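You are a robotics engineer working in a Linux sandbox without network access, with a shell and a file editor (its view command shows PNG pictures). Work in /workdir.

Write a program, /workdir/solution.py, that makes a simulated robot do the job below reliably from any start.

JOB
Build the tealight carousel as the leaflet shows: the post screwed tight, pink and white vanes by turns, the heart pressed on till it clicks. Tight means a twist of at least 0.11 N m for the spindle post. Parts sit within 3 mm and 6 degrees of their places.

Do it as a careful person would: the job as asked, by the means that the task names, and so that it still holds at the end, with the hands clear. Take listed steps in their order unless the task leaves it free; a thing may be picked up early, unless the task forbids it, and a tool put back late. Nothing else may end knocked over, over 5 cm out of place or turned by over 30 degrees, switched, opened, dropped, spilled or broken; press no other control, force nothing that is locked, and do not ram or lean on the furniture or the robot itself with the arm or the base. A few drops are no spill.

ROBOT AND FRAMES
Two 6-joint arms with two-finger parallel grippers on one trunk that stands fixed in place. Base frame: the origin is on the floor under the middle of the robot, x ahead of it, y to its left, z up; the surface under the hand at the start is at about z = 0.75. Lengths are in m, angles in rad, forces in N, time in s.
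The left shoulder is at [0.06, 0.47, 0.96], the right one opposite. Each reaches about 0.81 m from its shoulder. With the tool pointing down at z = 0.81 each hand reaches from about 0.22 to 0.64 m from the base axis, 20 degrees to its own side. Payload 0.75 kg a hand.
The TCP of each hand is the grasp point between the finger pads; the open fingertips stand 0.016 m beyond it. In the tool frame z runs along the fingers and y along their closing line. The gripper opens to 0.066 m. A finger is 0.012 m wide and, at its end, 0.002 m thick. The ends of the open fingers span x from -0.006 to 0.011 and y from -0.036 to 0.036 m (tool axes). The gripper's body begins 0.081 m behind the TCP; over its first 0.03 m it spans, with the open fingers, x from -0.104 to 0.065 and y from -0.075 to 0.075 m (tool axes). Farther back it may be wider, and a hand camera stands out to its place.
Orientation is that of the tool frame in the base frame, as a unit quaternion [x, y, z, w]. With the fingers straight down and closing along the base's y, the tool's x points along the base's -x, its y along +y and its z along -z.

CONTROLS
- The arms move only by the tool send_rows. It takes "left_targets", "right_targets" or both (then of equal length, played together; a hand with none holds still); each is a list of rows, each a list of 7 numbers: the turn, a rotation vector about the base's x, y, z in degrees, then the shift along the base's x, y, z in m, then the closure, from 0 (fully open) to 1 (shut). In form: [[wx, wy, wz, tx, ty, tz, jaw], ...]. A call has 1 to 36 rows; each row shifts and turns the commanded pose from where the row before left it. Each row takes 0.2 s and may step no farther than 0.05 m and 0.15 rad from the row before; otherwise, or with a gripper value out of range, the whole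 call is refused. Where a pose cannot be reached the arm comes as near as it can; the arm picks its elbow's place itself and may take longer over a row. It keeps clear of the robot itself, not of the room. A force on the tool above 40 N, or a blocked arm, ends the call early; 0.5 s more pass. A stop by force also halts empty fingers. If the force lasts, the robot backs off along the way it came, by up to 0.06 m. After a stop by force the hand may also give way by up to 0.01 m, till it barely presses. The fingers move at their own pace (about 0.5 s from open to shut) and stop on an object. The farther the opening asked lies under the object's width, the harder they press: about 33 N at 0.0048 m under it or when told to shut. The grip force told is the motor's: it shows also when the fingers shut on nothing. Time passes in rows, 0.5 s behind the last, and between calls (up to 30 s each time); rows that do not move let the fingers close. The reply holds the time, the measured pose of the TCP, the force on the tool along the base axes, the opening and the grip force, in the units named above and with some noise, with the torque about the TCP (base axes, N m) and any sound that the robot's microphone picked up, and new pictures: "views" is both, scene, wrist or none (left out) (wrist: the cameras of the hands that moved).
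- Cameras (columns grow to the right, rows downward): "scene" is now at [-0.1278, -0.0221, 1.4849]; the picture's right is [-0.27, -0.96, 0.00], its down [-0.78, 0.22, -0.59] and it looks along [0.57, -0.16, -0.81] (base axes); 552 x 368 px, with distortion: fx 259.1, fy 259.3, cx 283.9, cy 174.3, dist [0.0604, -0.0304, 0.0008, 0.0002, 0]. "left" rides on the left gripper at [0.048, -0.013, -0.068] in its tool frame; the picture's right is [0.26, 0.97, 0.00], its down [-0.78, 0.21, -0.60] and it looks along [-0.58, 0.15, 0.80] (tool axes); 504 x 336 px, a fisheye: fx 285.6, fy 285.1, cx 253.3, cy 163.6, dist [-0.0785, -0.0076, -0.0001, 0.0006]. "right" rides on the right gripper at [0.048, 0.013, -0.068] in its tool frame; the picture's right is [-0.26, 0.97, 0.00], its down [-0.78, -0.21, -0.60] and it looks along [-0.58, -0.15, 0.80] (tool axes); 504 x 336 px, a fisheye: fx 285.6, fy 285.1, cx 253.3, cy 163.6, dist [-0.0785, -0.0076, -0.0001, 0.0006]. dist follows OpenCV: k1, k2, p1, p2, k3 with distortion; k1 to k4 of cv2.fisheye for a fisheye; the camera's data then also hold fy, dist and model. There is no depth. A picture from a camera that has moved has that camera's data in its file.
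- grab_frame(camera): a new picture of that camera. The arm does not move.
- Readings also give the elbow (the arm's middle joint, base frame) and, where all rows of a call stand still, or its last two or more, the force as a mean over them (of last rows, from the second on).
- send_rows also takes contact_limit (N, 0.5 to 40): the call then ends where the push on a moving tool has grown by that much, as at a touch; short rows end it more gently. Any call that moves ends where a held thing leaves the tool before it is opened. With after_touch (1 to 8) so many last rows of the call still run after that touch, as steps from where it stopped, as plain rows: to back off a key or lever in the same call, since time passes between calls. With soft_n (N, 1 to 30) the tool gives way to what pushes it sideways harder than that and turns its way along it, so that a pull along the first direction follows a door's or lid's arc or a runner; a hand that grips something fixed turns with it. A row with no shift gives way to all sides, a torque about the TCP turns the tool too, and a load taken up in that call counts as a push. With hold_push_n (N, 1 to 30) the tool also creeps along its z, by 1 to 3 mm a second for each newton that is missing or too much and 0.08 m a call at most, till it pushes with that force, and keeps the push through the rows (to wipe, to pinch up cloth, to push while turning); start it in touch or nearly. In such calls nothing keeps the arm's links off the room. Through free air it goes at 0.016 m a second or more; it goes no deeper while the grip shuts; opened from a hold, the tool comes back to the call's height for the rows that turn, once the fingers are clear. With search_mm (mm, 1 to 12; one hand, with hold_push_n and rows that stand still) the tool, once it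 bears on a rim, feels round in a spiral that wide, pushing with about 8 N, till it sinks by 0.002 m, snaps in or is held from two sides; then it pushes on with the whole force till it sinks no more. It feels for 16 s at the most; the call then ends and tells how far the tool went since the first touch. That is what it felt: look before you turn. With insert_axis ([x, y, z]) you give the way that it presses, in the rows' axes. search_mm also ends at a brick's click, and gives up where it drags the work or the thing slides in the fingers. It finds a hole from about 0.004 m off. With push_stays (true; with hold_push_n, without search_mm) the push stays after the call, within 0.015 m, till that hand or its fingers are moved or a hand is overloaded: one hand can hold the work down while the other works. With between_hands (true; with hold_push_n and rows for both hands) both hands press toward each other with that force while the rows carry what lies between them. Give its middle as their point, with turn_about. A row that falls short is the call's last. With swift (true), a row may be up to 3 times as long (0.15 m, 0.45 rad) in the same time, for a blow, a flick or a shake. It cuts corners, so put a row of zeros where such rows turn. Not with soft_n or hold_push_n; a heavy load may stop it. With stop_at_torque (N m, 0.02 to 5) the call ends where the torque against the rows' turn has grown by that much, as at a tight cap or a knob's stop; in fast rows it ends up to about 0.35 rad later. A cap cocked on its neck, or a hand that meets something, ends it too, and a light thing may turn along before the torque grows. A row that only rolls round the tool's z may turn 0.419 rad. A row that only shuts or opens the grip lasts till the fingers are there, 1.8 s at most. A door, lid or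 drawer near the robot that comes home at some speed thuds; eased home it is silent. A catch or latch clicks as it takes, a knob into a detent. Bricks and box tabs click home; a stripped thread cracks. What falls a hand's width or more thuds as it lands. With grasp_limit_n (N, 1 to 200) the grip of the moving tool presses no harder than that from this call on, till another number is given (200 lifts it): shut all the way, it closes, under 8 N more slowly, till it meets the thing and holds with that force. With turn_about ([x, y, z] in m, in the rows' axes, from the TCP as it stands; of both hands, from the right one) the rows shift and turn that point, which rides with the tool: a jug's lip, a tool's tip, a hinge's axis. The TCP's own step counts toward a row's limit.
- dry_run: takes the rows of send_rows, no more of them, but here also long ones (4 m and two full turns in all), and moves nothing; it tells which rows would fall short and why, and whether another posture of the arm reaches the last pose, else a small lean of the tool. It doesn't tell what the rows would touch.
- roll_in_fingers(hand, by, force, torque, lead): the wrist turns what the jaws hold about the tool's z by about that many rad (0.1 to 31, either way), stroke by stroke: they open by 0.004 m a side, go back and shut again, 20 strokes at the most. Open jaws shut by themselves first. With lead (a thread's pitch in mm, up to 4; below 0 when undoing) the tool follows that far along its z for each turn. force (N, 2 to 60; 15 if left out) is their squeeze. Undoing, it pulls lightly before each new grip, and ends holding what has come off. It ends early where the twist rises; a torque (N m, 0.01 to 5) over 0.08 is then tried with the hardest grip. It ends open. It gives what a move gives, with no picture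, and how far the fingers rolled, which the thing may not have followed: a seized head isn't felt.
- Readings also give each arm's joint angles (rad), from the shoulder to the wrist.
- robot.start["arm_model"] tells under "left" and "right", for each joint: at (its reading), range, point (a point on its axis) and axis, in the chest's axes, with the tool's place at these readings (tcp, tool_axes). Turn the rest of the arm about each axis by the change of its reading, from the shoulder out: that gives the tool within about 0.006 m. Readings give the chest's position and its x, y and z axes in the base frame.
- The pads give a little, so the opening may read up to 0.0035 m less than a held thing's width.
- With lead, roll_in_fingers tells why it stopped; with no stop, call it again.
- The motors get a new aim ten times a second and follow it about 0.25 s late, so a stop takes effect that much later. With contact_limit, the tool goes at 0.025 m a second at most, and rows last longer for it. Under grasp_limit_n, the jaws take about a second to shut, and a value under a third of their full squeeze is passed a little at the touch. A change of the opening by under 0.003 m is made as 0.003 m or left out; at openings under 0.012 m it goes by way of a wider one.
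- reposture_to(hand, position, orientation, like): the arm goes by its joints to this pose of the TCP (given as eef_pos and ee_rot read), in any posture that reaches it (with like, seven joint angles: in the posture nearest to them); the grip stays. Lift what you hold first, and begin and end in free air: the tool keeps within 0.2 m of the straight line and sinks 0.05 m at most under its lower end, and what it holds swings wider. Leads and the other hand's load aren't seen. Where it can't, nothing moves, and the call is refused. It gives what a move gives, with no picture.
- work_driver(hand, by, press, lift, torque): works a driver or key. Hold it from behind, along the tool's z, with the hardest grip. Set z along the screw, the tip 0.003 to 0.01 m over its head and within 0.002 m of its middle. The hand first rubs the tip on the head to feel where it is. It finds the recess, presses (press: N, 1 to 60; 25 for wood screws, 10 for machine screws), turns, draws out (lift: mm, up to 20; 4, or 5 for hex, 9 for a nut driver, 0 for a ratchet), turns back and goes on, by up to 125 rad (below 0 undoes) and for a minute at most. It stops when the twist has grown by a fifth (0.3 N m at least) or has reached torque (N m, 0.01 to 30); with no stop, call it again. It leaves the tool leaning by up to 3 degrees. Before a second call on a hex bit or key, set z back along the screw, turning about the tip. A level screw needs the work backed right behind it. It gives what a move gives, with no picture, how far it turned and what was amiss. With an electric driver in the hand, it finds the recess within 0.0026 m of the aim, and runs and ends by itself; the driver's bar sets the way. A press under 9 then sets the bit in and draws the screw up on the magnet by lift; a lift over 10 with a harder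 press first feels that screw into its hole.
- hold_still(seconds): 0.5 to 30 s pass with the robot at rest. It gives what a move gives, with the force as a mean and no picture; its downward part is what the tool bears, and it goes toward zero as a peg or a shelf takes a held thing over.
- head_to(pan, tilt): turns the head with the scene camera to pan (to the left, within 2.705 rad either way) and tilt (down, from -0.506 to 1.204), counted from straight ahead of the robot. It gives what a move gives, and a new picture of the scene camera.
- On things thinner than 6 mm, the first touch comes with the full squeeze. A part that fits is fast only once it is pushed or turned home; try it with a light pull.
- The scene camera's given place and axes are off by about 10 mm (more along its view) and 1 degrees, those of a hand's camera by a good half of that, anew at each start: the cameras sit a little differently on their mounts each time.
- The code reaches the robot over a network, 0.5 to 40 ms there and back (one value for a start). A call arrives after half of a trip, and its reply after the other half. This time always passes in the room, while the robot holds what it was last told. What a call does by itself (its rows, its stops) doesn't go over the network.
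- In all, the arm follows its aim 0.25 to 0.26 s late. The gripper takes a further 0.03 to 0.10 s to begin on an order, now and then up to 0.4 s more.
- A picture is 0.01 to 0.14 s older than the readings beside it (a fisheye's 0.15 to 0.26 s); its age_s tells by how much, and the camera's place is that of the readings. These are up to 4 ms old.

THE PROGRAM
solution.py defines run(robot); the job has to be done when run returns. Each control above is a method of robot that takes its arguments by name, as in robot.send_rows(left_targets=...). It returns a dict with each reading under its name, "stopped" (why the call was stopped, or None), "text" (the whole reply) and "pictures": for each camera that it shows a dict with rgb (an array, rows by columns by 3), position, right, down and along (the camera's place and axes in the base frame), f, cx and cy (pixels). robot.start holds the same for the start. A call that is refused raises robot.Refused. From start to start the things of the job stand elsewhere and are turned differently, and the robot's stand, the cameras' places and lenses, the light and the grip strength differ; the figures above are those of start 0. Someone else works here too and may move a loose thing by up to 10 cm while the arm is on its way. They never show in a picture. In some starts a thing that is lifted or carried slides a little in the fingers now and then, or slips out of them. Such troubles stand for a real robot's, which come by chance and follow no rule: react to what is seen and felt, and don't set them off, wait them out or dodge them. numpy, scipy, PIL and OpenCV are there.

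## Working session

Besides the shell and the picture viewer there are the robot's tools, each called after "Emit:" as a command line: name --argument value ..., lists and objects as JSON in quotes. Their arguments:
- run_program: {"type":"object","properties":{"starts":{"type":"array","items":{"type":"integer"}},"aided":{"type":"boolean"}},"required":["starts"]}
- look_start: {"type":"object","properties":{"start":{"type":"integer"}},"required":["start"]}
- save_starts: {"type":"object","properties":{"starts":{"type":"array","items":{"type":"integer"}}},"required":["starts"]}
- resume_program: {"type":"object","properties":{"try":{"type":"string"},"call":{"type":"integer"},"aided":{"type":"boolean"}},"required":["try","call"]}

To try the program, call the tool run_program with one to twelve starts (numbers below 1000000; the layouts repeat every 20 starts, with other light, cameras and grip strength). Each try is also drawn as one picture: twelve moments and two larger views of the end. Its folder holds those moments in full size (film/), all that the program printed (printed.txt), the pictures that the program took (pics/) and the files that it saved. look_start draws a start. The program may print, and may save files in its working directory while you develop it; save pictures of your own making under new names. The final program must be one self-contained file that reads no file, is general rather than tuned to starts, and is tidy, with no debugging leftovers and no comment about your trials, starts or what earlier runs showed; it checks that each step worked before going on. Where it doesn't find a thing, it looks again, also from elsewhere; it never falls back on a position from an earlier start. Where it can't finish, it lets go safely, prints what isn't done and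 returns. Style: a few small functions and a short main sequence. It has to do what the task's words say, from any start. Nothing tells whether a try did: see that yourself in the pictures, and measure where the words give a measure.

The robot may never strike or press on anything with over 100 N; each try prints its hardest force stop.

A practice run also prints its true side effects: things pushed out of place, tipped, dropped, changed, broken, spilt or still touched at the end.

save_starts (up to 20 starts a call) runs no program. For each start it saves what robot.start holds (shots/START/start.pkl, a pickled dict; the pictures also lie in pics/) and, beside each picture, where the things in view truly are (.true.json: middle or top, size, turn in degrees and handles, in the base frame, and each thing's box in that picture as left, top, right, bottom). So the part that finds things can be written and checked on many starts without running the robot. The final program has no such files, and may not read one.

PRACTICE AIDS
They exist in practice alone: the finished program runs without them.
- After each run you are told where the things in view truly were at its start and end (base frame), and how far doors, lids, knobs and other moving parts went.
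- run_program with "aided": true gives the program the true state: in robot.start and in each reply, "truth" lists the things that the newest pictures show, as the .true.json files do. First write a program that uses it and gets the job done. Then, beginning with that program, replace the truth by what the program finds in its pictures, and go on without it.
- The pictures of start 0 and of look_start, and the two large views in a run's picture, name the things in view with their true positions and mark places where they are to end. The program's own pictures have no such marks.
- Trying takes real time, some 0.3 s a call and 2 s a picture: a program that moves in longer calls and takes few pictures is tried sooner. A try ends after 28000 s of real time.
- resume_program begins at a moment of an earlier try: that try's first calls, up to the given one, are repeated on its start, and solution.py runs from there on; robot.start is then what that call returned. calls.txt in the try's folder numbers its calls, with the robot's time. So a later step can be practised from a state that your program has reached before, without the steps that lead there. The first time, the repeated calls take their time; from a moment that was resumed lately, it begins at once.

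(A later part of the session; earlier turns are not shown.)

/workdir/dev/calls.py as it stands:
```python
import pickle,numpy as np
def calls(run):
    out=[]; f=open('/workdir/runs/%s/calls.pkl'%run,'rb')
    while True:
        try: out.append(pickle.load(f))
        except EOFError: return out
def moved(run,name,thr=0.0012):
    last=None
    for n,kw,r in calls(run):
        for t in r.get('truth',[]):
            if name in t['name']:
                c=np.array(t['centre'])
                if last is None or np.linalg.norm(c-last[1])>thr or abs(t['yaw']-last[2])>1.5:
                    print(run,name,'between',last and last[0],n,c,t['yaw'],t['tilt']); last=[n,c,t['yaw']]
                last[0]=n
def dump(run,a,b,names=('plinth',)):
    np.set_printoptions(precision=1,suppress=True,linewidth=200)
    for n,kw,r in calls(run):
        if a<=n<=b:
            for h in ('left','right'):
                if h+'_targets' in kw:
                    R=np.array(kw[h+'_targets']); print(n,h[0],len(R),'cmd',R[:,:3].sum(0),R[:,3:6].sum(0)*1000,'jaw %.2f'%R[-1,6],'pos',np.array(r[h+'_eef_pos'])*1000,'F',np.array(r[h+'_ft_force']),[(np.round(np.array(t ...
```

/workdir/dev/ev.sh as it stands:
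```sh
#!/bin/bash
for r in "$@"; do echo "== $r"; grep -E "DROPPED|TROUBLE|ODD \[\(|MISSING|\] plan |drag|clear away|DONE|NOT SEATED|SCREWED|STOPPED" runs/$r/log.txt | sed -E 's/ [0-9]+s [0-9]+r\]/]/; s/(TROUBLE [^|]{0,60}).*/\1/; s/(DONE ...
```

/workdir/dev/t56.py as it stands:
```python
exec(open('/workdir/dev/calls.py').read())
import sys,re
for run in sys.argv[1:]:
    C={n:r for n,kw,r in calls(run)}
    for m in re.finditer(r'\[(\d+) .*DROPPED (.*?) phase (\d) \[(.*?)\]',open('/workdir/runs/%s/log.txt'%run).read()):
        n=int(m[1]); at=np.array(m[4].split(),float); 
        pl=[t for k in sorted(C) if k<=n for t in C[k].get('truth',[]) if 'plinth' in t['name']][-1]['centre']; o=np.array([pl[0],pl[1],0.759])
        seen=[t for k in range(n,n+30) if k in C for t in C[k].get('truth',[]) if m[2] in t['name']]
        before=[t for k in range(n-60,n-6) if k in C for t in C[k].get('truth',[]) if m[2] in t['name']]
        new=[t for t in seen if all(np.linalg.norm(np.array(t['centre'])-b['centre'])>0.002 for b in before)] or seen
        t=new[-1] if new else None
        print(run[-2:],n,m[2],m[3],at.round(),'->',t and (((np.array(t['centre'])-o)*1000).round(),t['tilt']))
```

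```bash
cd /workdir; cat src/i_steps.py src/j_main.py
```

```text
# ---------------------------------------------------------------- the leaflet's steps

POST_SET, POST_HOME = shift(z=28.8 * MM), shift(z=21.5 * MM)
HUB_HOME, HEART_HOME = shift(z=97.7 * MM), shift(z=24.1 * MM)


def vacant(base, seats, parts):
    return [seat for seat in seats if all(np.linalg.norm((base.pose @ seat - part.pose)[:3, 3]) > 0.01 for part in parts)]


def engage(cell, name, base, seats, depth, choose=None):
    """Brings a part of this name into the mouth of a seat, unless one was left there. Returns it, still held, and the seat."""
    for part in cell.loose(name):
        if part.begun:
            take_hold(cell, part, part.begun)
            return part, part.begun.to
    part, carry = prepare(cell, name, seats)
    seat = choose(carry.to) if choose else inverse(base.pose) @ carry.to
    pick(cell, part, carry)
    insert(cell, part, base, seat, depth)
    return part, seat


def seat_tealight(cell):
    """Lets a tealight go just over a ring. One that catches on the ring is taken up and aimed more to its low side."""
    rings = vacant(cell.plinth, RINGS, cell.fitted("tealight"))
    tealight, carry = prepare(cell, "tealight", [cell.plinth.pose @ ring @ yaw for ring in rings for yaw in about(0, 20)])
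    seat = inverse(cell.plinth.pose) @ carry.to
    pick(cell, tealight, carry)
    hover(cell, tealight, cell.plinth, seat, 6.4 * MM)
    above, higher = shift(z=8.5 * MM) @ seat, carry.grasp._replace(tool=shift(z=3.5 * MM) @ carry.grasp.tool)
    for _ in range(5):
        align(cell, tealight, cell.plinth, above, 0.45)
        if leave(cell, tealight, cell.plinth, seat):
            return
        above = shift(*5.5 * MM * tealight.at[:2, 2]) @ above
        close_in(tealight, carry.arm, higher, tealight.pose @ higher.tool)
        carry.arm.line(shift(z=0.012) @ carry.arm.pose, free=False)
    raise Trouble("the tealight does not sit in its ring")


def stand_post(cell):
    post, seat = engage(cell, "post", cell.plinth, [cell.plinth.pose @ POST_SET @ yaw for yaw in about(0, 15)], 4.5 * MM)
    push_home(cell, post, cell.plinth, seat)


def arc(arm, centre, hold, start, end):
    """The joint angles that take a hold round an upright axis."""
    azimuths = np.linspace(start, end, int(abs(end - start) / 6) + 2)[1:]
    return [arm.calibration.joints(pose(centre) @ turn("z", azimuth) @ hold) for azimuth in azimuths]


def window(arm, centre, hold, widest=60):
    """The first and last azimuth at which the arm can keep a hold round an upright axis."""
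    azimuths = heading(centre - arm.shoulder) + np.arange(-widest, widest + 1, 5)
    fair = azimuths[strain(arm.calibration.rough_joints(np.array([pose(centre) @ turn("z", a) @ hold for a in azimuths]))) < 3]
    return (fair[0], fair[-1]) if len(fair) else (0, 0)


COLLAR = pinches((2, 0, 81), 24.2, LEVEL, [45])[0]


def stroke(cell, arm, post, start, end, force, look=False):
    """Goes back with open fingers, measures the post if asked to, grips its collar and turns it."""
    arm.grip(COLLAR.width + 12 * MM)
    views = cell.look(arm) if look else []
    arm.swing(arc(arm, post.pose[:3, 3], COLLAR.tool, heading(arm.pose[:3, 2]), start))
    if look:
        views += cell.look(arm)
        insist(cell, views, cell.plinth, SLACK["plinth"])
        insist(cell, views, post, SLACK["post"])
    centre = post.pose[:3, 3]
    arm.trim(pose(centre) @ turn("z", start) @ COLLAR.tool, TIP, (1.2, 2), 2)
    arm.grip(0, force)
    if abs(arm.gap - COLLAR.width) > 3 * MM or arm.reply[arm.side + "_gripper_force"] < force - 5:
        raise Trouble("the fingers do not hold the post")
    note("  stroke", force, arm.reply[arm.side + "_gripper_force"], post.at[:3, 3] * 1000, arm.gap, truth(cell, "post"), truth(cell, "plinth"))  # dev
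    arm.swing(arc(arm, centre, COLLAR.tool, start, end), free=False, rest=False)


def screw_post(cell):
    """Runs the post down with a light grip till it sinks no more, then tightens it with a grip that slips at about 0.2 N m."""
    post = cell.fitted("post")[0]
    arm = max(cell.arms.values(), key=lambda arm: np.ptp(window(arm, post.pose[:3, 3], COLLAR.tool)))
    end, start = window(arm, post.pose[:3, 3], COLLAR.tool)
    middle, height = (start + end) / 2, np.inf
    cell.park(cell.other(arm))
    arm.grip(COLLAR.width + 12 * MM)
    tool = pose(post.pose[:3, 3]) @ turn("z", middle) @ COLLAR.tool
    cell.travel(arm, tool @ shift(z=-0.04))
    arm.line(tool)
    for _ in range(10):
        stroke(cell, arm, post, start, end, 7, look=True)
        if height - 0.5 * MM < post.at[2, 3] < POST_HOME[2, 3] + MM:
            break
        height = post.at[2, 3]
        for _ in range(int(380 / (start - end))):
            stroke(cell, arm, post, start, end, 7)
    else:
        raise Trouble("the post does not screw down")
    for _ in range(2):
        stroke(cell, arm, post, middle + 20, middle - 20, 20)
    back_off(arm)
    note("SCREWED", truth(cell, "post"), truth(cell, "plinth"))  # dev
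    checkpoint(cell, "screwed")  # dev


def set_hub(cell):
    """The hub is set so that a hole faces each arm as nearly as can be."""
    post = cell.fitted("post")[0]
    between = turn("z", np.mean([heading(post.middle - arm.shoulder) for arm in cell.arms.values()]))
    hub, seat = engage(cell, "hub", post, [pose(post.pose[:3, 3]) @ HUB_HOME @ between @ yaw for yaw in about(30, 60)], 39.5 * MM)
    push_home(cell, hub, post, seat)


PUSHERS = [turn("z", -0.2 * skew) @ pose([-0.07, 0, 0.008]) @ aim(skew, 45) @ pose(-TIP) for skew in (0, -22, 22)]


def spin(cell, hub, degrees):
    """Turns the rotor by up to so many degrees, by pushing a vane with the shut fingertips. Returns whether one was in reach."""
    way, centre, options = np.sign(degrees), hub.pose[:3, 3], []
    for pusher, arm, vane in itertools.product(PUSHERS, cell.arms.values(), cell.fitted(*VANE_NAMES)):
        first, last = window(arm, centre, pusher, 75)
        gap = wrap(heading(-vane.pose[:3, 0]) - 30 * way)
        start = np.clip(gap, first - 5, last + 5)
        if abs(start - gap) < 5:
            options.append((min(abs(degrees) + 14, way * ((last if way > 0 else first) - start)), arm, pusher, start))
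    reach, arm, pusher, start = max(options, key=lambda option: option[0], default=(0, None, None, 0))
    if reach < 18:
        return False
    cell.park(cell.other(arm))
    arm.grip(0)
    tool, end = pose(centre) @ turn("z", start) @ pusher, start + way * reach
    cell.travel(arm, tool @ shift(z=-0.055))
    arm.line(tool)
    arm.swing([q for q in arc(arm, centre, pusher, start, end) for _ in range(2)] + arc(arm, centre, pusher, end, end - 10 * way))
    hub.put(pose(centre) @ turn("z", way * (reach - 14)) @ pose(-centre) @ hub.pose, hub.on)
    arm.line(arm.pose @ shift(z=-0.055))
    arm.grip(OPEN)
    note("spun", arm.side, degrees, start, reach, heading(hub.pose[:3, 0]))  # dev
    watch(cell, arm, hub.middle, [1, 0, 0], nearest=0.2)
    find_rotor(cell, cell.look(arm), hub)
    note("spun to", heading(hub.pose[:3, 0]), truth(cell, "hub"))  # dev
    checkpoint(cell, "spun")  # dev
    return True


def find_rotor(cell, views, hub):
    """Finds out how the rotor stands, by its vanes first and then by the hub."""
    yaws = np.array([turn("z", yaw) for yaw in sorted(range(-51, 52, 3), key=abs)])
    scores = sum(coverage(views, part.shape, hub.pose @ yaws @ part.at) for part in cell.parts if part.on is hub)
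    hub.at = hub.at @ yaws[np.argmax(scores)]
    insist(cell, views, hub, SLACK["hub"])


def vane_seats(cell, centre):
    """Where a vane sits when it points at a shoulder: there the pushes of that arm do not turn the hub."""
    return [pose(centre) @ turn("z", heading(arm.shoulder - centre)) @ SOCKETS[0] for arm in cell.arms.values()]


def present(cell, hub, holes, seat):
    """Turns the rotor till one of the holes stands near the seat, always keeping a vane on the near side to turn it by."""
    def effort(option):
        if not vanes or abs(option[1]) < 16:
            return abs(option[1])
        pushed = np.r_[np.linspace(-30 * np.sign(option[1]), option[1] - 16 * np.sign(option[1]), 90), option[1]]
        farthest = np.abs(wrap(pushed[:, None] + [heading(-vane.pose[:3, 0]) for vane in vanes])).min(1).max()
        return abs(option[1]) + 100 * max(farthest - 100, 0)

    vanes = cell.fitted(*VANE_NAMES)
    for _ in range(9):
        ways = [wrap(heading(seat[:3, 0]) - heading((hub.pose @ hole)[:3, 0])) for hole in holes]
        hole, way = min(((hole, way + more) for hole, way in zip(holes, ways) for more in (0, 360, -360)), key=effort)
        if not vanes or abs(way) < 16 or not spin(cell, hub, way):
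            return hole
    raise Trouble("the rotor does not stay where it is turned")


def fit_vane(cell, name):
    """Pink vanes go into every other hole, white ones into the rest."""
    hub, vanes = cell.fitted("hub")[0], cell.fitted(*VANE_NAMES)
    holes = vacant(hub, SOCKETS, vanes)
    if vanes and name == "pink vane":
        holes = [hole for hole in holes if abs(angle(hole[:3, 0], vanes[0].at[:3, 0]) - 120) < 30]
    vane, hole = engage(cell, name, hub, vane_seats(cell, hub.pose[:3, 3]), 13 * MM, partial(present, cell, hub, holes))
    push_home(cell, vane, hub, hole)


def heart_seats(cell, centre):
    return [pose(centre) @ pose(rotation=cell.plinth.pose[:3, :3]) @ HEART_HOME @ yaw for yaw in about(90, 180)]


def press_heart(cell):
    """Presses the heart on ever harder till it clicks, and checks that it is down once the fingers are off it."""
    hub = cell.fitted("hub")[0]
    for arm in cell.arms.values():
        arm.clicked = False
    heart, seat = engage(cell, "heart", hub, heart_seats(cell, hub.pose[:3, 3]), 15 * MM)
    arm = heart.on
    for _ in range(3):
        bear_down(heart, (2, 5, 8, 11, 13, 15, 17, 20), lambda: arm.clicked)
        if leave(cell, heart, hub, seat, within=1.1 if arm.clicked else 0.5):
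            return
        arm.clicked = False
        close_in(heart, arm, heart.grasp, heart.pose @ heart.grasp.tool)
    raise Trouble("the heart does not click home")


def make_room(cell):
    """Moves aside the vanes and the heart where the growing carousel would keep the hands from them."""
    centre = (cell.plinth.pose @ POST_HOME @ HUB_HOME)[:3, 3]
    for part in cell.loose(*LAST_PARTS):
        goals = (heart_seats if part.kind.name == "heart" else vane_seats)(cell, centre)
        for _ in range(3):
            if plan(cell, part, goals) or not free_up(cell, part):
                break


# ---------------------------------------------------------------- starting afresh after trouble

def put_aside(cell, part):
    """Puts the held part on a free spot of the board as it is held, or else back where it lay."""
    arm, grasp = part.on, part.grasp
    poses = np.array([at @ rolled(roll) for roll in part.kind.rolls for at in resting_places(cell, part)])
    gap = min(grasp.width + 11 * MM, OPEN)
    costs = hold_costs(poses, arm, grasp, gap, np.full(len(poses), 2 * MM)) + np.arange(len(poses)) / len(poses)
    for k in np.argsort(costs)[:np.isfinite(costs).sum()]:
        if graspable(cell, part, poses[k], arm, grasp, gap, 3 * MM, rotor=True):
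            return lay_down(cell, part, poses[k])
    return lay_down(cell, part, part.source)


def free_hands(cell):
    """Puts down what a hand still holds and takes the hands into free air."""
    for part in [part for part in cell.parts if part.held]:
        arm = part.on
        arm.grip(0, part.kind.force)
        if arm.gap < 0.3 * part.grasp.width:
            cell.parts.remove(part)
        elif part.begun:
            let_go(part, cell.plinth if part.kind.name not in LAST_PARTS else cell.fitted("hub")[0])
        else:
            arm.line(shift(z=0.05) @ arm.pose, free=False)
            sight(cell, cell.look(arm), part, *IN_HAND, spread(5, 15))
            put_aside(cell, part)
    for arm in cell.arms.values():
        if cell.leeway(arm, arm.pose, 0.013) < 0.012:
            back_off(arm)


def find_plinth(cell, views):
    plinth = cell.plinth
    if not sight(cell, views, plinth, SLACK["plinth"]):
        rough = search(lambda poses: coverage(views, PLINTH, poses), plinth.pose, spread((50, 50, 0.1), 0.01), 6, 120)
        fits = [fit(views, PLINTH, rough @ turn("z", yaw), spread((6, 6, 0.1), (0.05, 0.05, 8)), (16, 12, 8, 5, 3, 2)) for yaw in range(-45, 45, 15)]
        plinth.put(max(fits, key=lambda found: found.support).pose)
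        insist(cell, views, plinth, SLACK["plinth"])


def take_stock(cell):
    """Finds out anew where everything is. What is not found is looked for again from other places."""
    first, views = not cell.parts, []
    for arm in cell.arms.values():
        arm.calibration.loosen()
    for round_ in range(3):
        fresh = cell.survey(variety=round_ > 0 or not first)
        views += fresh
        if round_ == 0:
            cell.parts = cell.parts or [cell.plinth]
            find_plinth(cell, views)
            for hub in cell.fitted("hub"):
                find_rotor(cell, views, hub)
            cell.parts = [cell.plinth] + [part for part in cell.parts[1:] if part.fitted or on_plinth(cell, part) and sight(cell, views, part, spread(3, 6))]
        for view in fresh:
            view.screens += [(part.shape, part.pose) for part in cell.parts if part.fitted]
        cell.parts += find_parts(views, cell.parts)
        note("stock", round_, len(cell.parts), [(p.kind.name, np.round(p.middle[:2] * 1000).tolist(), round(p.found[1].support, 2)) for p in cell.parts if not p.fitted and hasattr(p, "found")])  # dev
        if len(cell.parts) == sum(kind.count for kind in KINDS.values()):
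            break
    checkpoint(cell, "stock")  # dev


# ---------------------------------------------------------------- the main sequence

STEPS = ([("a tealight in its ring", seat_tealight)] * 4
         + [("room round the plinth", make_room), ("the post on its stud", stand_post), ("the post screwed tight", screw_post),
            ("the hub on the spindle", set_hub)]
         + [("a " + name + " in the hub", partial(fit_vane, name=name)) for name in VANE_NAMES for _ in range(3)]
         + [("the heart pressed on", press_heart)])


def attempt(cell, name, step):
    """Takes a step. After any trouble it frees the hands, looks at everything anew and tries again. Returns whether it is done."""
    for again in range(8):
        try:
            if again or not cell.parts:
                free_hands(cell)
                take_stock(cell)
            note("STEP", name)  # dev
            step(cell)
            return True
        except (Trouble, cell.robot.Refused) as trouble:
            print("Trouble with %s: %s" % (name, trouble))
            note("TROUBLE", trouble, traceback.format_exc().replace("\n", " | ")[-900:])  # dev
            checkpoint(cell, "trouble")  # dev
            for arm in cell.arms.values():
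                arm.mishaps.append(arm.q)
    return False


def withdraw(cell):
    """Lets go of everything and takes the hands clear."""
    with contextlib.suppress(Trouble, cell.robot.Refused):
        free_hands(cell)
    for arm in cell.arms.values():
        with contextlib.suppress(Trouble, cell.robot.Refused):
            arm.grip(OPEN)
            cell.park(arm)


def run(robot):
    cell, steps = Cell(robot), list(STEPS)
    while steps and attempt(cell, *steps[0]):
        steps.pop(0)
    withdraw(cell)
    print("Not done: " + "; ".join(name for name, _ in steps) if steps else "The carousel is built.")
```

```bash
cd /workdir; cat src/d_arm.py; cat dev/driver.py /tmp/head.py
```

```text
# ---------------------------------------------------------------- the arms

SHOULDERS = {"left": np.array([0.06, 0.47, 0.96]), "right": np.array([0.06, -0.47, 0.96])}
UPPER_ARM, FOREARM, HAND = 0.30594, 0.3, 0.1997
SOFTNESS = np.array([0.24, 0.24, 0.24, 1.05, 0.82, 1.05])  # degrees for each N m
PLAY = np.array([0.32, 0.8, 0.6, 0.28, 0.16, 0.36])  # degrees to either side
WANDER = np.array([0.1, 0.22, 0.36, 0.19, 0.25, 0.19])  # degrees by which the motors' aims stray anew in every long move
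OPEN = 0.066
TIP = np.array([3.4, 0.0, 14.9]) * MM


def aim(azimuth, tilt, roll=0.0):
    """A tool that points down, swung by tilt towards azimuth."""
    return turn("z", azimuth) @ turn("y", 180 - tilt) @ turn("z", roll)


def forward(side, q):
    return (pose(SHOULDERS[side]) @ turn("z", q[0]) @ turn("y", q[1]) @ shift(z=UPPER_ARM) @ turn("y", q[2]) @ shift(z=FOREARM)
            @ turn("z", q[3]) @ turn("y", q[4]) @ turn("z", q[5]) @ shift(z=HAND))


def joints(side, tool):
    """The joint angles for a tool pose, or for each of many."""
    x, y, z = np.moveaxis(tool[..., :3, 3] - HAND * tool[..., :3, 2] - SHOULDERS[side], -1, 0)
    elbow = np.arccos(np.clip((x * x + y * y + z * z - UPPER_ARM ** 2 - FOREARM ** 2) / (2 * UPPER_ARM * FOREARM), -1, 1))
    waist = np.arctan2(y, x)
    lean = np.arctan2(np.hypot(x, y), z) - np.arctan2(FOREARM * np.sin(elbow), UPPER_ARM + FOREARM * np.cos(elbow))
    cw, sw, cp, sp = (f(a)[..., None] for a in (waist, lean + elbow) for f in (np.cos, np.sin))
    ahead, aside, up = cw * tool[..., 0, :3] + sw * tool[..., 1, :3], cw * tool[..., 1, :3] - sw * tool[..., 0, :3], tool[..., 2, :3]
    across, along = cp * ahead - sp * up, sp * ahead + cp * up
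    wrist = np.arctan2(aside[..., 2], across[..., 2]), np.arccos(np.clip(along[..., 2], -1, 1)), np.arctan2(along[..., 1], -along[..., 0])
    return np.degrees(np.stack([waist, lean, elbow, *wrist], -1))


def weight_on(q):
    """Roughly the torque (N m) with which the arm's own weight turns each joint."""
    s = np.sin(np.radians([q[1], q[1] + q[2], q[3], q[4]]))
    c = np.cos(np.radians([q[1], q[1] + q[2], q[3], q[4]]))
    elbow = 2.47 * s[1] + 0.53 * (s[1] * c[3] + c[1] * c[2] * s[3])
    return np.array([0, 4.07 * s[0] + elbow, elbow, -0.53 * s[1] * s[2] * s[3], 0.53 * (s[1] * c[2] * c[3] + c[1] * s[3]), 0])


class Calibration:
    """Where a tool and its camera truly are on the board, given the readings. Learned from every picture.

    The state holds the errors of the shoulder's place, the joints' zeros and their sag, of the camera's mount,
    and what is left over in the present posture.
    """

    LEFT_OVER = np.diag(spread(0.3, 0.06))

    def __init__(self, side, base, mount):
        self.side, self.root, self.mount = side, base @ pose(SHOULDERS[side]), mount
        self.state, self.pictures = np.zeros(30), 0
        self.doubt = np.diag(np.r_[np.diag(spread((20, 20, 4), (0.4, 0.4, 2))), np.square([0.1, 1.5, 1.5, 3, 3, 4]),
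                                   np.square([0.01, 0.15, 0.22, 0.75, 0.75, 0.01]), np.diag(spread(7, 0.9)), self.LEFT_OVER])

    def tool(self, q, state=None):
        x = self.state if state is None else state
        arm = pose(-SHOULDERS[self.side]) @ forward(self.side, q + x[6:12] + x[12:18] * weight_on(q))
        return nudged(nudged(self.root, x[:6]) @ arm, x[24:])

    def lens(self, state=None):
        return nudged(self.mount, (self.state if state is None else state)[18:24])

    def rough_joints(self, tools):
        return joints(self.side, pose(SHOULDERS[self.side]) @ inverse(nudged(self.root, self.state[:6])) @ tools) - self.state[6:12]

    def joints(self, tool):
        q = self.rough_joints(nudged(tool, -self.state[24:]))
        return q - self.state[12:18] * weight_on(q - self.state[12:18] * weight_on(q))

    def forget(self, degrees):
        kept = np.r_[np.ones(24), np.full(6, np.exp(-degrees / 40))]
        self.state, self.doubt = self.state * kept, self.doubt * np.outer(kept, kept)
        self.doubt[24:, 24:] += np.diag(self.LEFT_OVER) * (1 - kept[-1] ** 2)

    def loosen(self):
        """Allows for the board having been pushed a little."""
        self.doubt[:6, :6] += spread((3, 3, 0), (0, 0, 0.5))
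        self.pictures = min(self.pictures, 2)

    def expected(self, camera):
        """How the state moves what a camera at camera(state) sees, and the covariance of that."""
        at = camera(self.state)
        slopes = np.array([difference(at @ inverse(camera(self.state + 1e-5 * axis)), np.eye(4)) for axis in np.eye(30)]).T / 1e-5
        return slopes, slopes @ self.doubt @ slopes.T

    def learn(self, view, shape, camera, reaches, at=np.eye(4)):
        """Corrects the state by a known shape; camera(state) is the camera's pose in that shape's frame."""
        view.pose = camera(self.state)
        slopes, expected = self.expected(camera)
        found = fit([view], shape, at, expected, reaches)
        if found.support > 0.3 and found.count > 40:
            gain = self.doubt @ slopes.T @ np.linalg.inv(expected)
            self.state = self.state + gain @ difference(found.pose, np.eye(4))
            self.doubt = self.doubt - gain @ (expected - found.doubt) @ gain.T
        view.pose = camera(self.state)
        return found


def sag(q):
    """How far (degrees) the arm's weight pulls each joint off its command."""
    return weight_on(q) * SOFTNESS


def best_shift(cost):
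    """The shift of up to about 2 cm with the least cost, found on ever finer grids."""
    best = np.zeros(3)
    for size in (2.5 * MM, 0.8 * MM, 0.2 * MM, 0.05 * MM):
        trials = best + size * np.mgrid[-6:7, -6:7, -6:7].reshape(3, -1).T
        best = trials[np.argmin(cost(trials))]
    return best


class Arm:
    """One arm. A joint follows its command only once that has crossed the joint's play, so each move leads by that much."""

    def __init__(self, robot, side, base):
        self.robot, self.side, self.jaw, self.clicked, self.mishaps = robot, side, 0.0, False, []
        self.read(robot.start)
        self.command = forward(side, self.q - sag(self.q))
        self.widths, self.stray, self.unsure = PLAY, np.zeros(6), np.array([np.diag([0.5, 0.2 * width, 0]) ** 2 for width in PLAY])
        self.calibration = Calibration(side, base, inverse(self.reading) @ camera_of(robot.start["pictures"][side]))
        self.shoulder = self.calibration.root[:3, 3]

    def read(self, reply):
        self.reply, self.gap = reply, reply[self.side + "_finger_gap"]
        mirror = 1 if self.side == "right" else -1
        counts = np.degrees(np.delete(reply[self.side + "_joint angles"], 2)) * [mirror, 1, 1, mirror, 1, mirror] + [0, 11.24, -11.15, 0, 0, 0]
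        self.reading = pose(reply[self.side + "_eef_pos"], forward(self.side, counts)[:3, :3])
        self.q = joints(self.side, self.reading)
        self.clicked |= "snap" in str(reply.get("heard"))

    @property
    def pose(self):
        return self.calibration.tool(self.q)

    @property
    def eye(self):
        return (self.pose @ self.calibration.lens())[:3, 3]

    @property
    def shape(self):
        return hand_shape(round(self.gap / MM))

    def limbs(self, tool, gap):
        """The hand and the forearm at a tool pose."""
        q = self.calibration.rough_joints(tool) + self.calibration.state[6:12]
        elbow = nudged(self.calibration.root, self.calibration.state[:6]) @ turn("z", q[0]) @ turn("y", q[1]) @ shift(z=UPPER_ARM) @ turn("y", q[2])
        return [(hand_shape(round(gap / MM)), tool), (FOREARM_SHAPE, elbow)]

    def play(self, q):
        return self.widths * [1, 0.2 + weight_on(q)[1] / 6, 1, 1, 1, 1]

    def send(self, commands, **options):
        """Plays commanded poses as rows. Returns whether the robot took them as they were."""
        start, rows, plain = self.q, [], True
        for command in commands:
            step = difference(command, self.command)
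            count = int(max(np.linalg.norm(step[:3]) / 0.048, np.linalg.norm(step[3:]) / 0.145)) + 1
            rows += [[*np.degrees(step[3:] / count).round(6).tolist(), *(step[:3] / count).tolist(), self.jaw]] * count
            self.command = command
        while rows and plain:
            self.read(self.robot.send_rows(**{self.side + "_targets": rows[:36]}, **options))
            stopped, rows = self.reply["stopped"], rows[36:]
            plain = not (stopped or "hold_push_n" in options or any("out of reach" in key for key in self.reply))
        moved = np.linalg.norm(self.q - start)
        self.unsure[:, 0, 0] += min(moved, 60) / 1200
        self.calibration.forget(moved)
        if not plain:
            self.relax()
        if stopped and "hold_push_n" not in options:
            raise Trouble("the %s arm was %s" % (self.side, stopped))
        return plain

    def relax(self):
        """Sets the command anew, such that the arm rests where it is."""
        self.command, self.stray = forward(self.side, self.q - sag(self.q)), np.zeros(6)
        q0 = self.q  # dev
        self.read(self.robot.reposture_to(hand=self.side, position=self.command[:3, 3].tolist(), like=list(self.reply[self.side + "_joint angles"]),
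                                          orientation=Rotation.from_matrix(self.command[:3, :3]).as_quat().tolist()))
        self.unsure[:, 0, 0] += 0.1
        note("    relax", self.q - q0, difference(forward(self.side, self.q), forward(self.side, q0))[:3] * 1000, np.array(self.reply[self.side + "_ft_force"]))  # dev

    def correct(self, ways, misses):
        """Joints that were pushed show where the command truly stands, how wide their play is and how their aim has strayed."""
        slopes = np.c_[np.abs(ways), -ways, np.abs(ways)]
        spreads = np.einsum("jab,jb->ja", self.unsure, slopes)
        gains = spreads / ((slopes * spreads).sum(1) + 0.05 ** 2)[:, None]
        self.unsure -= gains[:, :, None] * spreads[:, None]
        self.command = forward(self.side, joints(self.side, self.command) + (gains[:, 0] + gains[:, 2]) * misses)
        self.widths, self.stray = np.clip(self.widths + gains[:, 1] * misses, 0.1, 1.25 * PLAY), self.stray + gains[:, 2] * misses

    def swing(self, path, free=True, rest=True):
        """Runs through joint angles and rests in the middle of the play. Only a free move teaches the arm its play."""
        self.command, self.stray = forward(self.side, joints(self.side, self.command) - self.stray), np.zeros(6)
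        self.unsure[:, 2], self.unsure[:, :, 2], self.unsure[:, 2, 2] = 0, 0, WANDER ** 2
        last, commands = self.q, []
        for goal in path:
            stride = difference(forward(self.side, goal), forward(self.side, last))
            count = int(max(np.linalg.norm(stride[:3]) / 0.035, np.linalg.norm(stride[3:]) / 0.12, np.abs(goal - last).max() / 12)) + 1
            ways = np.sign(goal - last) * (np.abs(goal - last) > 0.12)
            commands += [q - sag(q) + ways * self.play(q) for q in np.linspace(last, goal, count + 1)[1:]]
            last = goal
        commands += ([commands[-1]] * 2 + [last - sag(last)]) * rest
        if self.send([forward(self.side, q) for q in commands]) and free:
            self.correct(ways, self.q - last)

    def line(self, goal, free=True, pace=0.008):
        """Takes the tool along a straight line."""
        start = self.pose
        step = difference(goal, start)
        count = int(max(np.linalg.norm(step[:3]) / pace, np.linalg.norm(step[3:]) / 0.06)) + 1
        self.swing([self.calibration.joints(nudged(start, step * k / count)) for k in range(1, count + 1)], free)

    def slide(self, offset, point=TIP, free=True, pace=0.003):
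        """Shifts a point of the tool by a few mm. The command does not turn, which keeps the motors' aim steadier."""
        q, command, commands, play = self.q, self.command, [], self.play(self.q)
        start = place(self.calibration.tool(q), point)
        count = int(np.linalg.norm(offset) / pace) + 1
        for k in range(1, count + 1):
            here = place(self.calibration.tool(q), point)
            lever = self.lever(q, point)
            slack = joints(self.side, command) + sag(q) - q
            rates = np.array([joints(self.side, pose(MM * axis) @ command) + sag(q) - q - slack for axis in np.eye(3)]) / MM

            def moves(shifts):
                pull = slack + shifts @ rates
                return pull - np.clip(pull, -play, play)

            def tension(shifts):
                return (((slack + shifts @ rates) / play) ** 4).sum(-1)

            wanted = start + np.multiply(offset, k / count) - here
            step = best_shift(lambda s: ((moves(s) @ lever - wanted) ** 2).sum(-1) / MM ** 2 + 0.02 * (moves(s) ** 2).sum(-1) + 1e-4 * tension(s))
            command, moved = pose(step) @ command, moves(step)
            q, slack = q + moved, slack + step @ rates - moved
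            commands.append(command)
        ways, before = np.sign(moved) * (np.abs(moved) > 0.005), self.q
        self.unsure[:, 2, 2] += (0.4 * WANDER) ** 2
        if self.send(commands + [command] * 2 + [pose(best_shift(tension)) @ command]) and free:
            self.correct(np.where(np.abs(self.q - q) > 0.12, np.sign(self.q - before), ways), self.q - q)

    def trim(self, goal, point, within, tries=6):
        """Brings a point of the tool to within so many mm (level, upright) of where the goal pose has it."""
        for _ in range(tries):
            miss = place(goal, point) - place(self.pose, point)
            note("      trim", miss * 1000, np.array(self.reply[self.side + "_ft_force"]))  # dev
            if np.hypot(*miss[:2]) < within[0] * MM and abs(miss[2]) < within[1] * MM:
                return True
            self.slide(miss, point) if np.linalg.norm(miss) < 5 * MM else self.line(goal)
        return False

    def lever(self, q, point):
        """How far each joint moves a point of the tool for each degree."""
        here = place(self.calibration.tool(q), point)
        return np.array([place(self.calibration.tool(q + axis / 100), point) - here for axis in np.eye(6)]) * 100

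    def press(self, q, point, newtons):
        """Presses straight down with a point of the tool, by leading each joint as far as its share of the load bends it."""
        torques = np.degrees(self.lever(q, point) @ -UP) * newtons
        self.send([forward(self.side, q - sag(q) + SOFTNESS * torques + np.tanh(3 * torques) * self.play(q))] * 3)

    def feel(self, point):
        """Bears down on a rim and feels round for the hole."""
        self.press(self.q, point, 2)
        self.send([self.command] * 3, hold_push_n=3, insert_axis=[0, 0, -1], search_mm=3)
        note("    feel", said(self)[:2], np.array(self.reply[self.side + "_ft_force"]))  # dev

    def grip(self, gap, force=200):
        self.jaw = float(np.clip(1 - gap / OPEN, 0, 1))
        for _ in range(3):
            self.send([self.command], grasp_limit_n=force)
            if gap or self.reply[self.side + "_gripper_force"] > 0.6 * min(force, 20):
                break
exec(open('/workdir/dev/wrap.py').read())
_run = run
PEND = {}
class Enough(Exception): pass
def inject(n, DROP):
    """emulated slips: the fingers open in mid carry"""
    global pick
    rng = np.random.default_rng(n); _pick = pick; _send = Arm.send; count = {}
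    def pick(cell, part, carry):
        PEND.clear(); key = part.kind.name.split()[-1]; chance, most = DROP.get(key, (0, 0))
        usual = any(angle(part.pose[2, :3], rest[2, :3]) < 30 for rest in part.kind.rests) or key == 'vane'
        if rng.random() < chance and count.get(key, 0) < most and usual and carry.final:
            count[key] = count.get(key, 0) + 1
            PEND.update(part=part, phase=rng.choice([1, 2, 3], p=[0.15, 0.7, 0.15]), count=0, cell=cell)
        _pick(cell, part, carry)
    def send(self, commands, **options):
        if time.time() - T0 > LIMIT: raise Enough
        if PEND and PEND['part'].on is self and len(commands) > 3 and not options:
            PEND['count'] += 1
            if PEND['count'] == PEND['phase']:
                part, phase, cell = PEND['part'], PEND['phase'], PEND['cell']; PEND.clear()
                k = max(1, int(len(commands) * rng.uniform(0.3, 1)))
                _send(self, commands[:k]); jaw = self.jaw
                if part.kind.name == 'tealight' and rng.random() < 0.7:
                    for lean in (75, -75, 60, -60):
                        tool = shift(z=0.05) @ self.pose @ turn('y', lean)
                        if angle((tool @ part.at)[:3, 2], UP) > 55 and np.isfinite(strain(self.calibration.joints(tool))) and cell.visit(self, [tool]): break
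                at = part.middle * 1000
                self.jaw = max(0, 1 - (self.gap + 0.01) / OPEN); _send(self, [self.command] * 4)
                self.jaw = jaw; _send(self, [self.command] * 4)
                self.relax()
                note('DROPPED', part.kind.name, 'phase', phase, at, 'gap', self.gap)
                raise Trouble('it slipped out')
        return _send(self, commands, **options)
    Arm.send = send
_find_parts = find_parts
def find_parts(views, known):
    found = _find_parts(views, known)
    pickle.dump(([(v.key, v.pose, [(round(s.gapmm), a) for s, a in v.screens if hasattr(s, 'gapmm')]) for v in views],
                 [(p.kind.name, p.pose, p.fitted) for p in known], [(p.kind.name, p.pose) for p in found], ROBOT.last.get('truth')), open('stock_%d.pkl' % ROBOT.n, 'wb'))
    return found
_take_stock = take_stock
MISSING = [0]
def take_stock(cell):
    _take_stock(cell)
    note('ODD', [(p.kind.name, np.round(p.middle * 1000).tolist(), int(angle(p.pose[:3, 2], UP))) for p in cell.parts[1:] if not p.fitted and
                 (on_plinth(cell, p) or 'vane' not in p.kind.name and all(angle(p.pose[2, :3], r[2, :3]) > 12 for r in p.kind.rests))])
    if len(cell.parts) < 14:
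        note('MISSING', [k.name for k in KINDS.values() if sum(p.kind is k for p in cell.parts) < k.count])
        MISSING[0] += 1
        if GROUPS and MISSING[0] > 2: raise Enough
def run(robot):
    n = int(os.getcwd().split('start')[-1])
    steps, drop = GROUPS.get(n, (None, None))
    if steps: STEPS[:] = [STEPS[k] for k in steps]
    if drop: inject(n, drop)
    try: _run(Rec(robot))
    except Enough: print('gave up')
    note('END', [(t['name'], np.round(t['centre'], 4).tolist(), t.get('yaw'), t.get('tilt')) for t in ROBOT.last.get('truth', [])])
LIMIT=4200
A=(range(8), dict(tealight=(.7,4),post=(.9,2),hub=(.9,2)))
B=(None, dict(vane=(.3,2),heart=(.9,2)))
C=([4,5,6,7,8,9,10,14], dict(post=(.9,1),vane=(.7,3),heart=(.9,3)))
GROUPS={86:A,87:A,88:A,89:A,90:A,91:A,92:B,93:B,94:B,95:C,96:C,97:C}
```

```bash
cd /workdir; dev/ev.sh 042_start90 042_start91; python dev/t56.py 042_start90 042_start91 2>&1 | cut -c1-200 | head -40
```

```text
== 042_start90
[41] plan tealight left True 69 0 [-141.33 119.02 -0.34] 0 [-38.17 38.19 16. ] 0
[62] DROPPED tealight phase 2 [-37.4 42.75 64.23] gap 0.0
[104] ODD [('tealight', [-40.0, 40.0, 34.0], 15), ('tealight', [-37.0, -39.0, 10.0], 13)]
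[104] plan tealight left True 57 0 [-37.29 41.36 22.43] 15 [-38.63 37.86 16.26] 0
[111] TROUBLE the tealight is not where it should be Traceback (most recen
[150] ODD [('tealight', [-38.0, 39.0, 32.0], 13)]
[150] plan tealight left False 78 0 [-35.83 40.92 20.83] 12 [-130. 320. 0.] 0
[176] plan tealight left True 8 0 [-128.6 320.17 0.3 ] 0 [-38.23 38.65 16.46] 0
[207] DONE tealight 
[207] plan tealight right True 2 0 [-170.34 -181.44 -0.51] 1 [-38.34 -38.23 16.13] 0
[226] DROPPED tealight phase 1 [-171.08 -183.05 32.64] gap 0.0
[267] plan tealight right True 22 0 [-134.34 -73.08 0.25] 1 [-38.25 -38.21 16.23] 0
[286] DROPPED tealight phase 2 [-39.61 -37.47 64.05] gap 0.0
[329] plan tealight right True 10 0 [-140.3 45.43 0.48] 3 [-38.41 -38.1 16.35] 0
[419] NOT SEATED tealight 
[436] NOT SEATED tealight 
[485] NOT SEATED tealight 
[500] NOT SEATED tealight 
[528] DONE tealight 
[528] plan tealight right True 31 0 [-170.82 -183.14 0.33] 3 [ 35.58 -35.58 16.72] 0
[566] DONE tealight 
[566] TROUBLE no grasp takes a tealight to its place Traceback (most recen
[644] ODD [('tealight', [-11.0, -40.0, 24.0], 18)]
[644] TROUBLE no grasp takes a tealight to its place Traceback (most recen
[684] ODD [('tealight', [-11.0, -45.0, 36.0], 36)]
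[684] plan tealight right False 7 0 [-17.1 -42.31 26.32] 6 [-130. -80. 0.] 0
[711] plan tealight left True 70 0 [-129.84 -77.89 0.1 ] 1 [37.67 39.93 16.61] 0
[715] TROUBLE the tealight is not where it should be Traceback (most recen
[754] plan tealight left True 67 0 [-113.63 -142.67 0.01] 1 [37.61 39.99 16.53] 0
[783] DONE tealight 
[783] plan post left True 0 0 [ 89.94 150.86 0.89] 0 [-1.96 3.08 29.23] 0
[803] DROPPED post phase 2 [ -3.95 2.22 127.1 ] gap 0.005
[843] ODD [('post', [98.0, 54.0, 98.0], 0)]
[843] plan post left True 14 0 [98.75 53.85 29.06] 0 [99.09 53.69 29.5 ] 0
[863] DROPPED post phase 3 [ 97.55 57.55 100.39] gap 0.0239
[879] TROUBLE the post has not stayed where it was put Traceback (most rec
[919] TROUBLE the plinth is not where it should be Traceback (most recent 
[959] TROUBLE the plinth is not where it should be Traceback (most recent 
[999] TROUBLE the plinth is not where it should be Traceback (most recent 
[1039] TROUBLE the plinth is not where it should be Traceback (most recent 
[1079] TROUBLE the plinth is not where it should be Traceback (most recent 
== 042_start91
[41] ODD [('tealight', [-203.0, 66.0, 8.0], 17)]
[41] plan tealight right True 41 0 [-199.95 66.67 -3.09] 17 [-38.2 -38.14 16.03] 0
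[62] DROPPED tealight phase 3 [-36.11 -37.36 43.47] gap 0.0365
[116] plan tealight right True 1 0 [-156.12 -206.55 -0.09] 1 [-38.16 -38.31 16.29] 0
[147] NOT SEATED tealight 
[166] DONE tealight 
[166] plan tealight right True 27 0 [-127.21 -279.96 -0.2 ] 0 [ 38.01 -38.22 16.59] 0
[191] DONE tealight 
[191] plan tealight left True 61 0 [-140.08 45.3 0.39] 1 [-38.24 38.41 16.44] 0
[212] DROPPED tealight phase 3 [-37.74 38.76 40.52] gap 0.0365
[214] STOPPED stopped in row 3 (left hand): the held thing left the tool; the commanded pose is now the measured one
[215] TROUBLE the left arm was stopped in row 3 (left hand): the held thin
[255] ODD [('tealight', [-39.0, 37.0, 27.0], 4)]
[255] plan tealight left False 91 0 [-38.87 36.33 15.72] -4 [110. 320. 0.] 0
[284] plan tealight left True 62 0 [111.61 317.7 0.73] -1 [-38.12 38.28 16.36] 0
[308] DONE tealight 
[308] plan tealight left True 71 0 [-177.22 -22.74 0.17] 0 [38.03 38.5 16.43] 0
[335] DONE tealight 
[335] plan post left True 8 0 [ 90.35 150.52 0.45] 0 [-0.26 -0.01 29.12] 0
[355] DROPPED post phase 2 [ 23.02 78.9 120.25] gap 0.0
[395] ODD [('post', [109.0, 133.0, 13.0], 89)]
[395] plan post left False 90 0 [ 44.19 156.55 11.55] 89 [-14.03 267.53 12.1 ] 90
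[411] STOPPED stopped in row 7 (left hand): the held thing left the tool; the commanded pose is now the measured one
[412] TROUBLE the left arm was stopped in row 7 (left hand): the held thin
[452] ODD [('post', [95.0, 81.0, 13.0], 89)]
[452] plan post left False 80 0 [ 30.37 103.47 12.49] 89 [110. 171.5 12.1] 90
[477] plan post left True 56 0 [112.03 172.35 13.36] 90 [-0.1 0.44 29.23] 0
[504] DONE post 
[654] SCREWED
[654] plan hub right True 28 0 [ 62.45 -164.16 0.12] 0 [ -1.25 0.44 119.54] 0
[671] DROPPED hub phase 2 [ 43.29 -65.1 177.18] gap 0.0
[793] MISSING ['hub']
[793] TROUBLE a hub is missing Traceback (most recent call last): 
[911] MISSING ['hub']
[911] TROUBLE a hub is missing Traceback (most recent call last): 
[1031] MISSING ['hub']
90 62 tealight 2 [-37.  43.  64.] -> (array([-37.,  39.,  31.]), 14)
90 226 tealight 1 [-171. -183.   33.] -> (array([-170., -184.,   11.]), 0)
90 286 tealight 2 [-40. -37.  64.] -> (array([-38., -38.,  27.]), 0)
90 803 post 2 [ -4.   2. 127.] -> (array([100.,  51.,  97.]), 0)
90 863 post 3 [ 98.  58. 100.] -> (array([-231.,   26.,   98.]), 0)
91 62 tealight 3 [-36. -37.  43.] -> (array([-127., -280.,   11.]), 0)
91 212 tealight 3 [-38.  39.  41.] -> (array([-38.,  38.,  27.]), 0)
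91 355 post 2 [ 23.  79. 120.] -> (array([108., 133.,  12.]), 90)
91 671 hub 2 [ 43. -65. 177.] -> (array([ 104., -120.,    9.]), 180)
```

```bash
cd /workdir; cat dev/lg.sh; dev/lg.sh 042_start90 800 812 | cut -c1-220 | head -30;  dev/lg.sh 042_start90 855 882 | cut -c1-220 | head -50; sed -n 800,812p runs/042_start90/calls.txt | cut -c1-200
```

```text
#!/bin/bash
# lg.sh run from to [pattern]
awk -F'[][ ]' -v a=$2 -v b=$3 '$2>=a && $2<=b' /workdir/runs/$1/log.txt | grep -a "${4:-.}" | grep -a -v "${5:-  trim\|stock\|CHECKPOINT}" | sed 's/Traceback.*//; s/ sd \[.*//; s/  */ /g' | cut -c1-${W:-170} | sed 's/^\[\([0-9]*\) [0-9]*s [0-9]*r\]/\1/'
803 relax [-0. -0.04 0.05 0. -0.01 0.11] [-0.1 0.1 0.1] [-0.2 -0.8 0.9]
803 DROPPED post phase 2 [ -3.95 2.22 127.1 ] gap 0.005
803 TROUBLE it slipped out ^^^^^^^^^^^^^^^^^^^^^ | File "/workdir/src/h_skills.py", line 290, in insert | hover(cell, part, base, goal, depth) | ~~~~~^^^^^^
807 reg left 0.97 260 [ 0.42 -1.16 -0.1 ]
809 reg left 0.71 340 [-0.5 0.34 -0.2 ]
811 reg left 0.70 104 [ 0.3 0.05 -0.18]
856 gripped post left 0.0238 0.0242 26.1 [-0.09 -0.05 0.05 1.45 4.97 1.31]
858 reg left 0.95 43 [0.14 0.03 0.07]
858 fit 128 post sup 0.59 n 181 [-0.43 -1.78 0.46] [-1.4 -0.7 0.1]
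863 relax [ 0.1 -0.02 0.02 -0.39 -0.16 0.44] [ 0.2 0.1 -0.1] [-3.2 2.1 -1.1]
863 DROPPED post phase 3 [ 97.55 57.55 100.39] gap 0.0239
863 TROUBLE it slipped out kdir/src/h_skills.py", line 290, in insert | hover(cell, part, base, goal, depth) | ~~~~~^^^^^^^^^^^^^^^^^^^^^^^^^^^^^^^ | File "
866 reg left 0.97 43 [ 0.04 -0.02 0.02]
866 fit 129 post sup 0.64 n 173 [ 2.35 -2.44 -4.27] [-1.9 -3. 2.1]
868 reg left 0.61 81 [-0.26 0.28 -0.18]
868 fit 130 post sup 0.61 n 173 [-0.63 0.52 -0.11] [0.1 0.6 0. ]
873 laying [ -6.47 -4.15 -1.56 -1.95 3.44 -13.89] [-4.7 -3.9 6.9]
877 reg left 0.59 154 [-0.04 0.22 -0.14]
879 reg left 0.73 339 [-0.48 -0.02 0.06]
879 fit 131 post sup 0.16 n 249 [-22.35 33.31 27.16] [55.9 24. 43.8]
879 TROUBLE the post has not stayed where it was put 
882 reg left 0.88 298 [-0.18 -0.33 -0.04]
800 1652.2 s send_rows
801 1653.7 s send_rows
802 1655.2 s send_rows
803 1655.9 s reposture_to
804 1656.7 s send_rows
805 1657.8 s send_rows
806 1660.4 s send_rows
807 1661.1 s send_rows
808 1664.8 s send_rows
809 1665.5 s send_rows
810 1671.6 s send_rows
811 1672.3 s send_rows
812 1674.7 s send_rows
```

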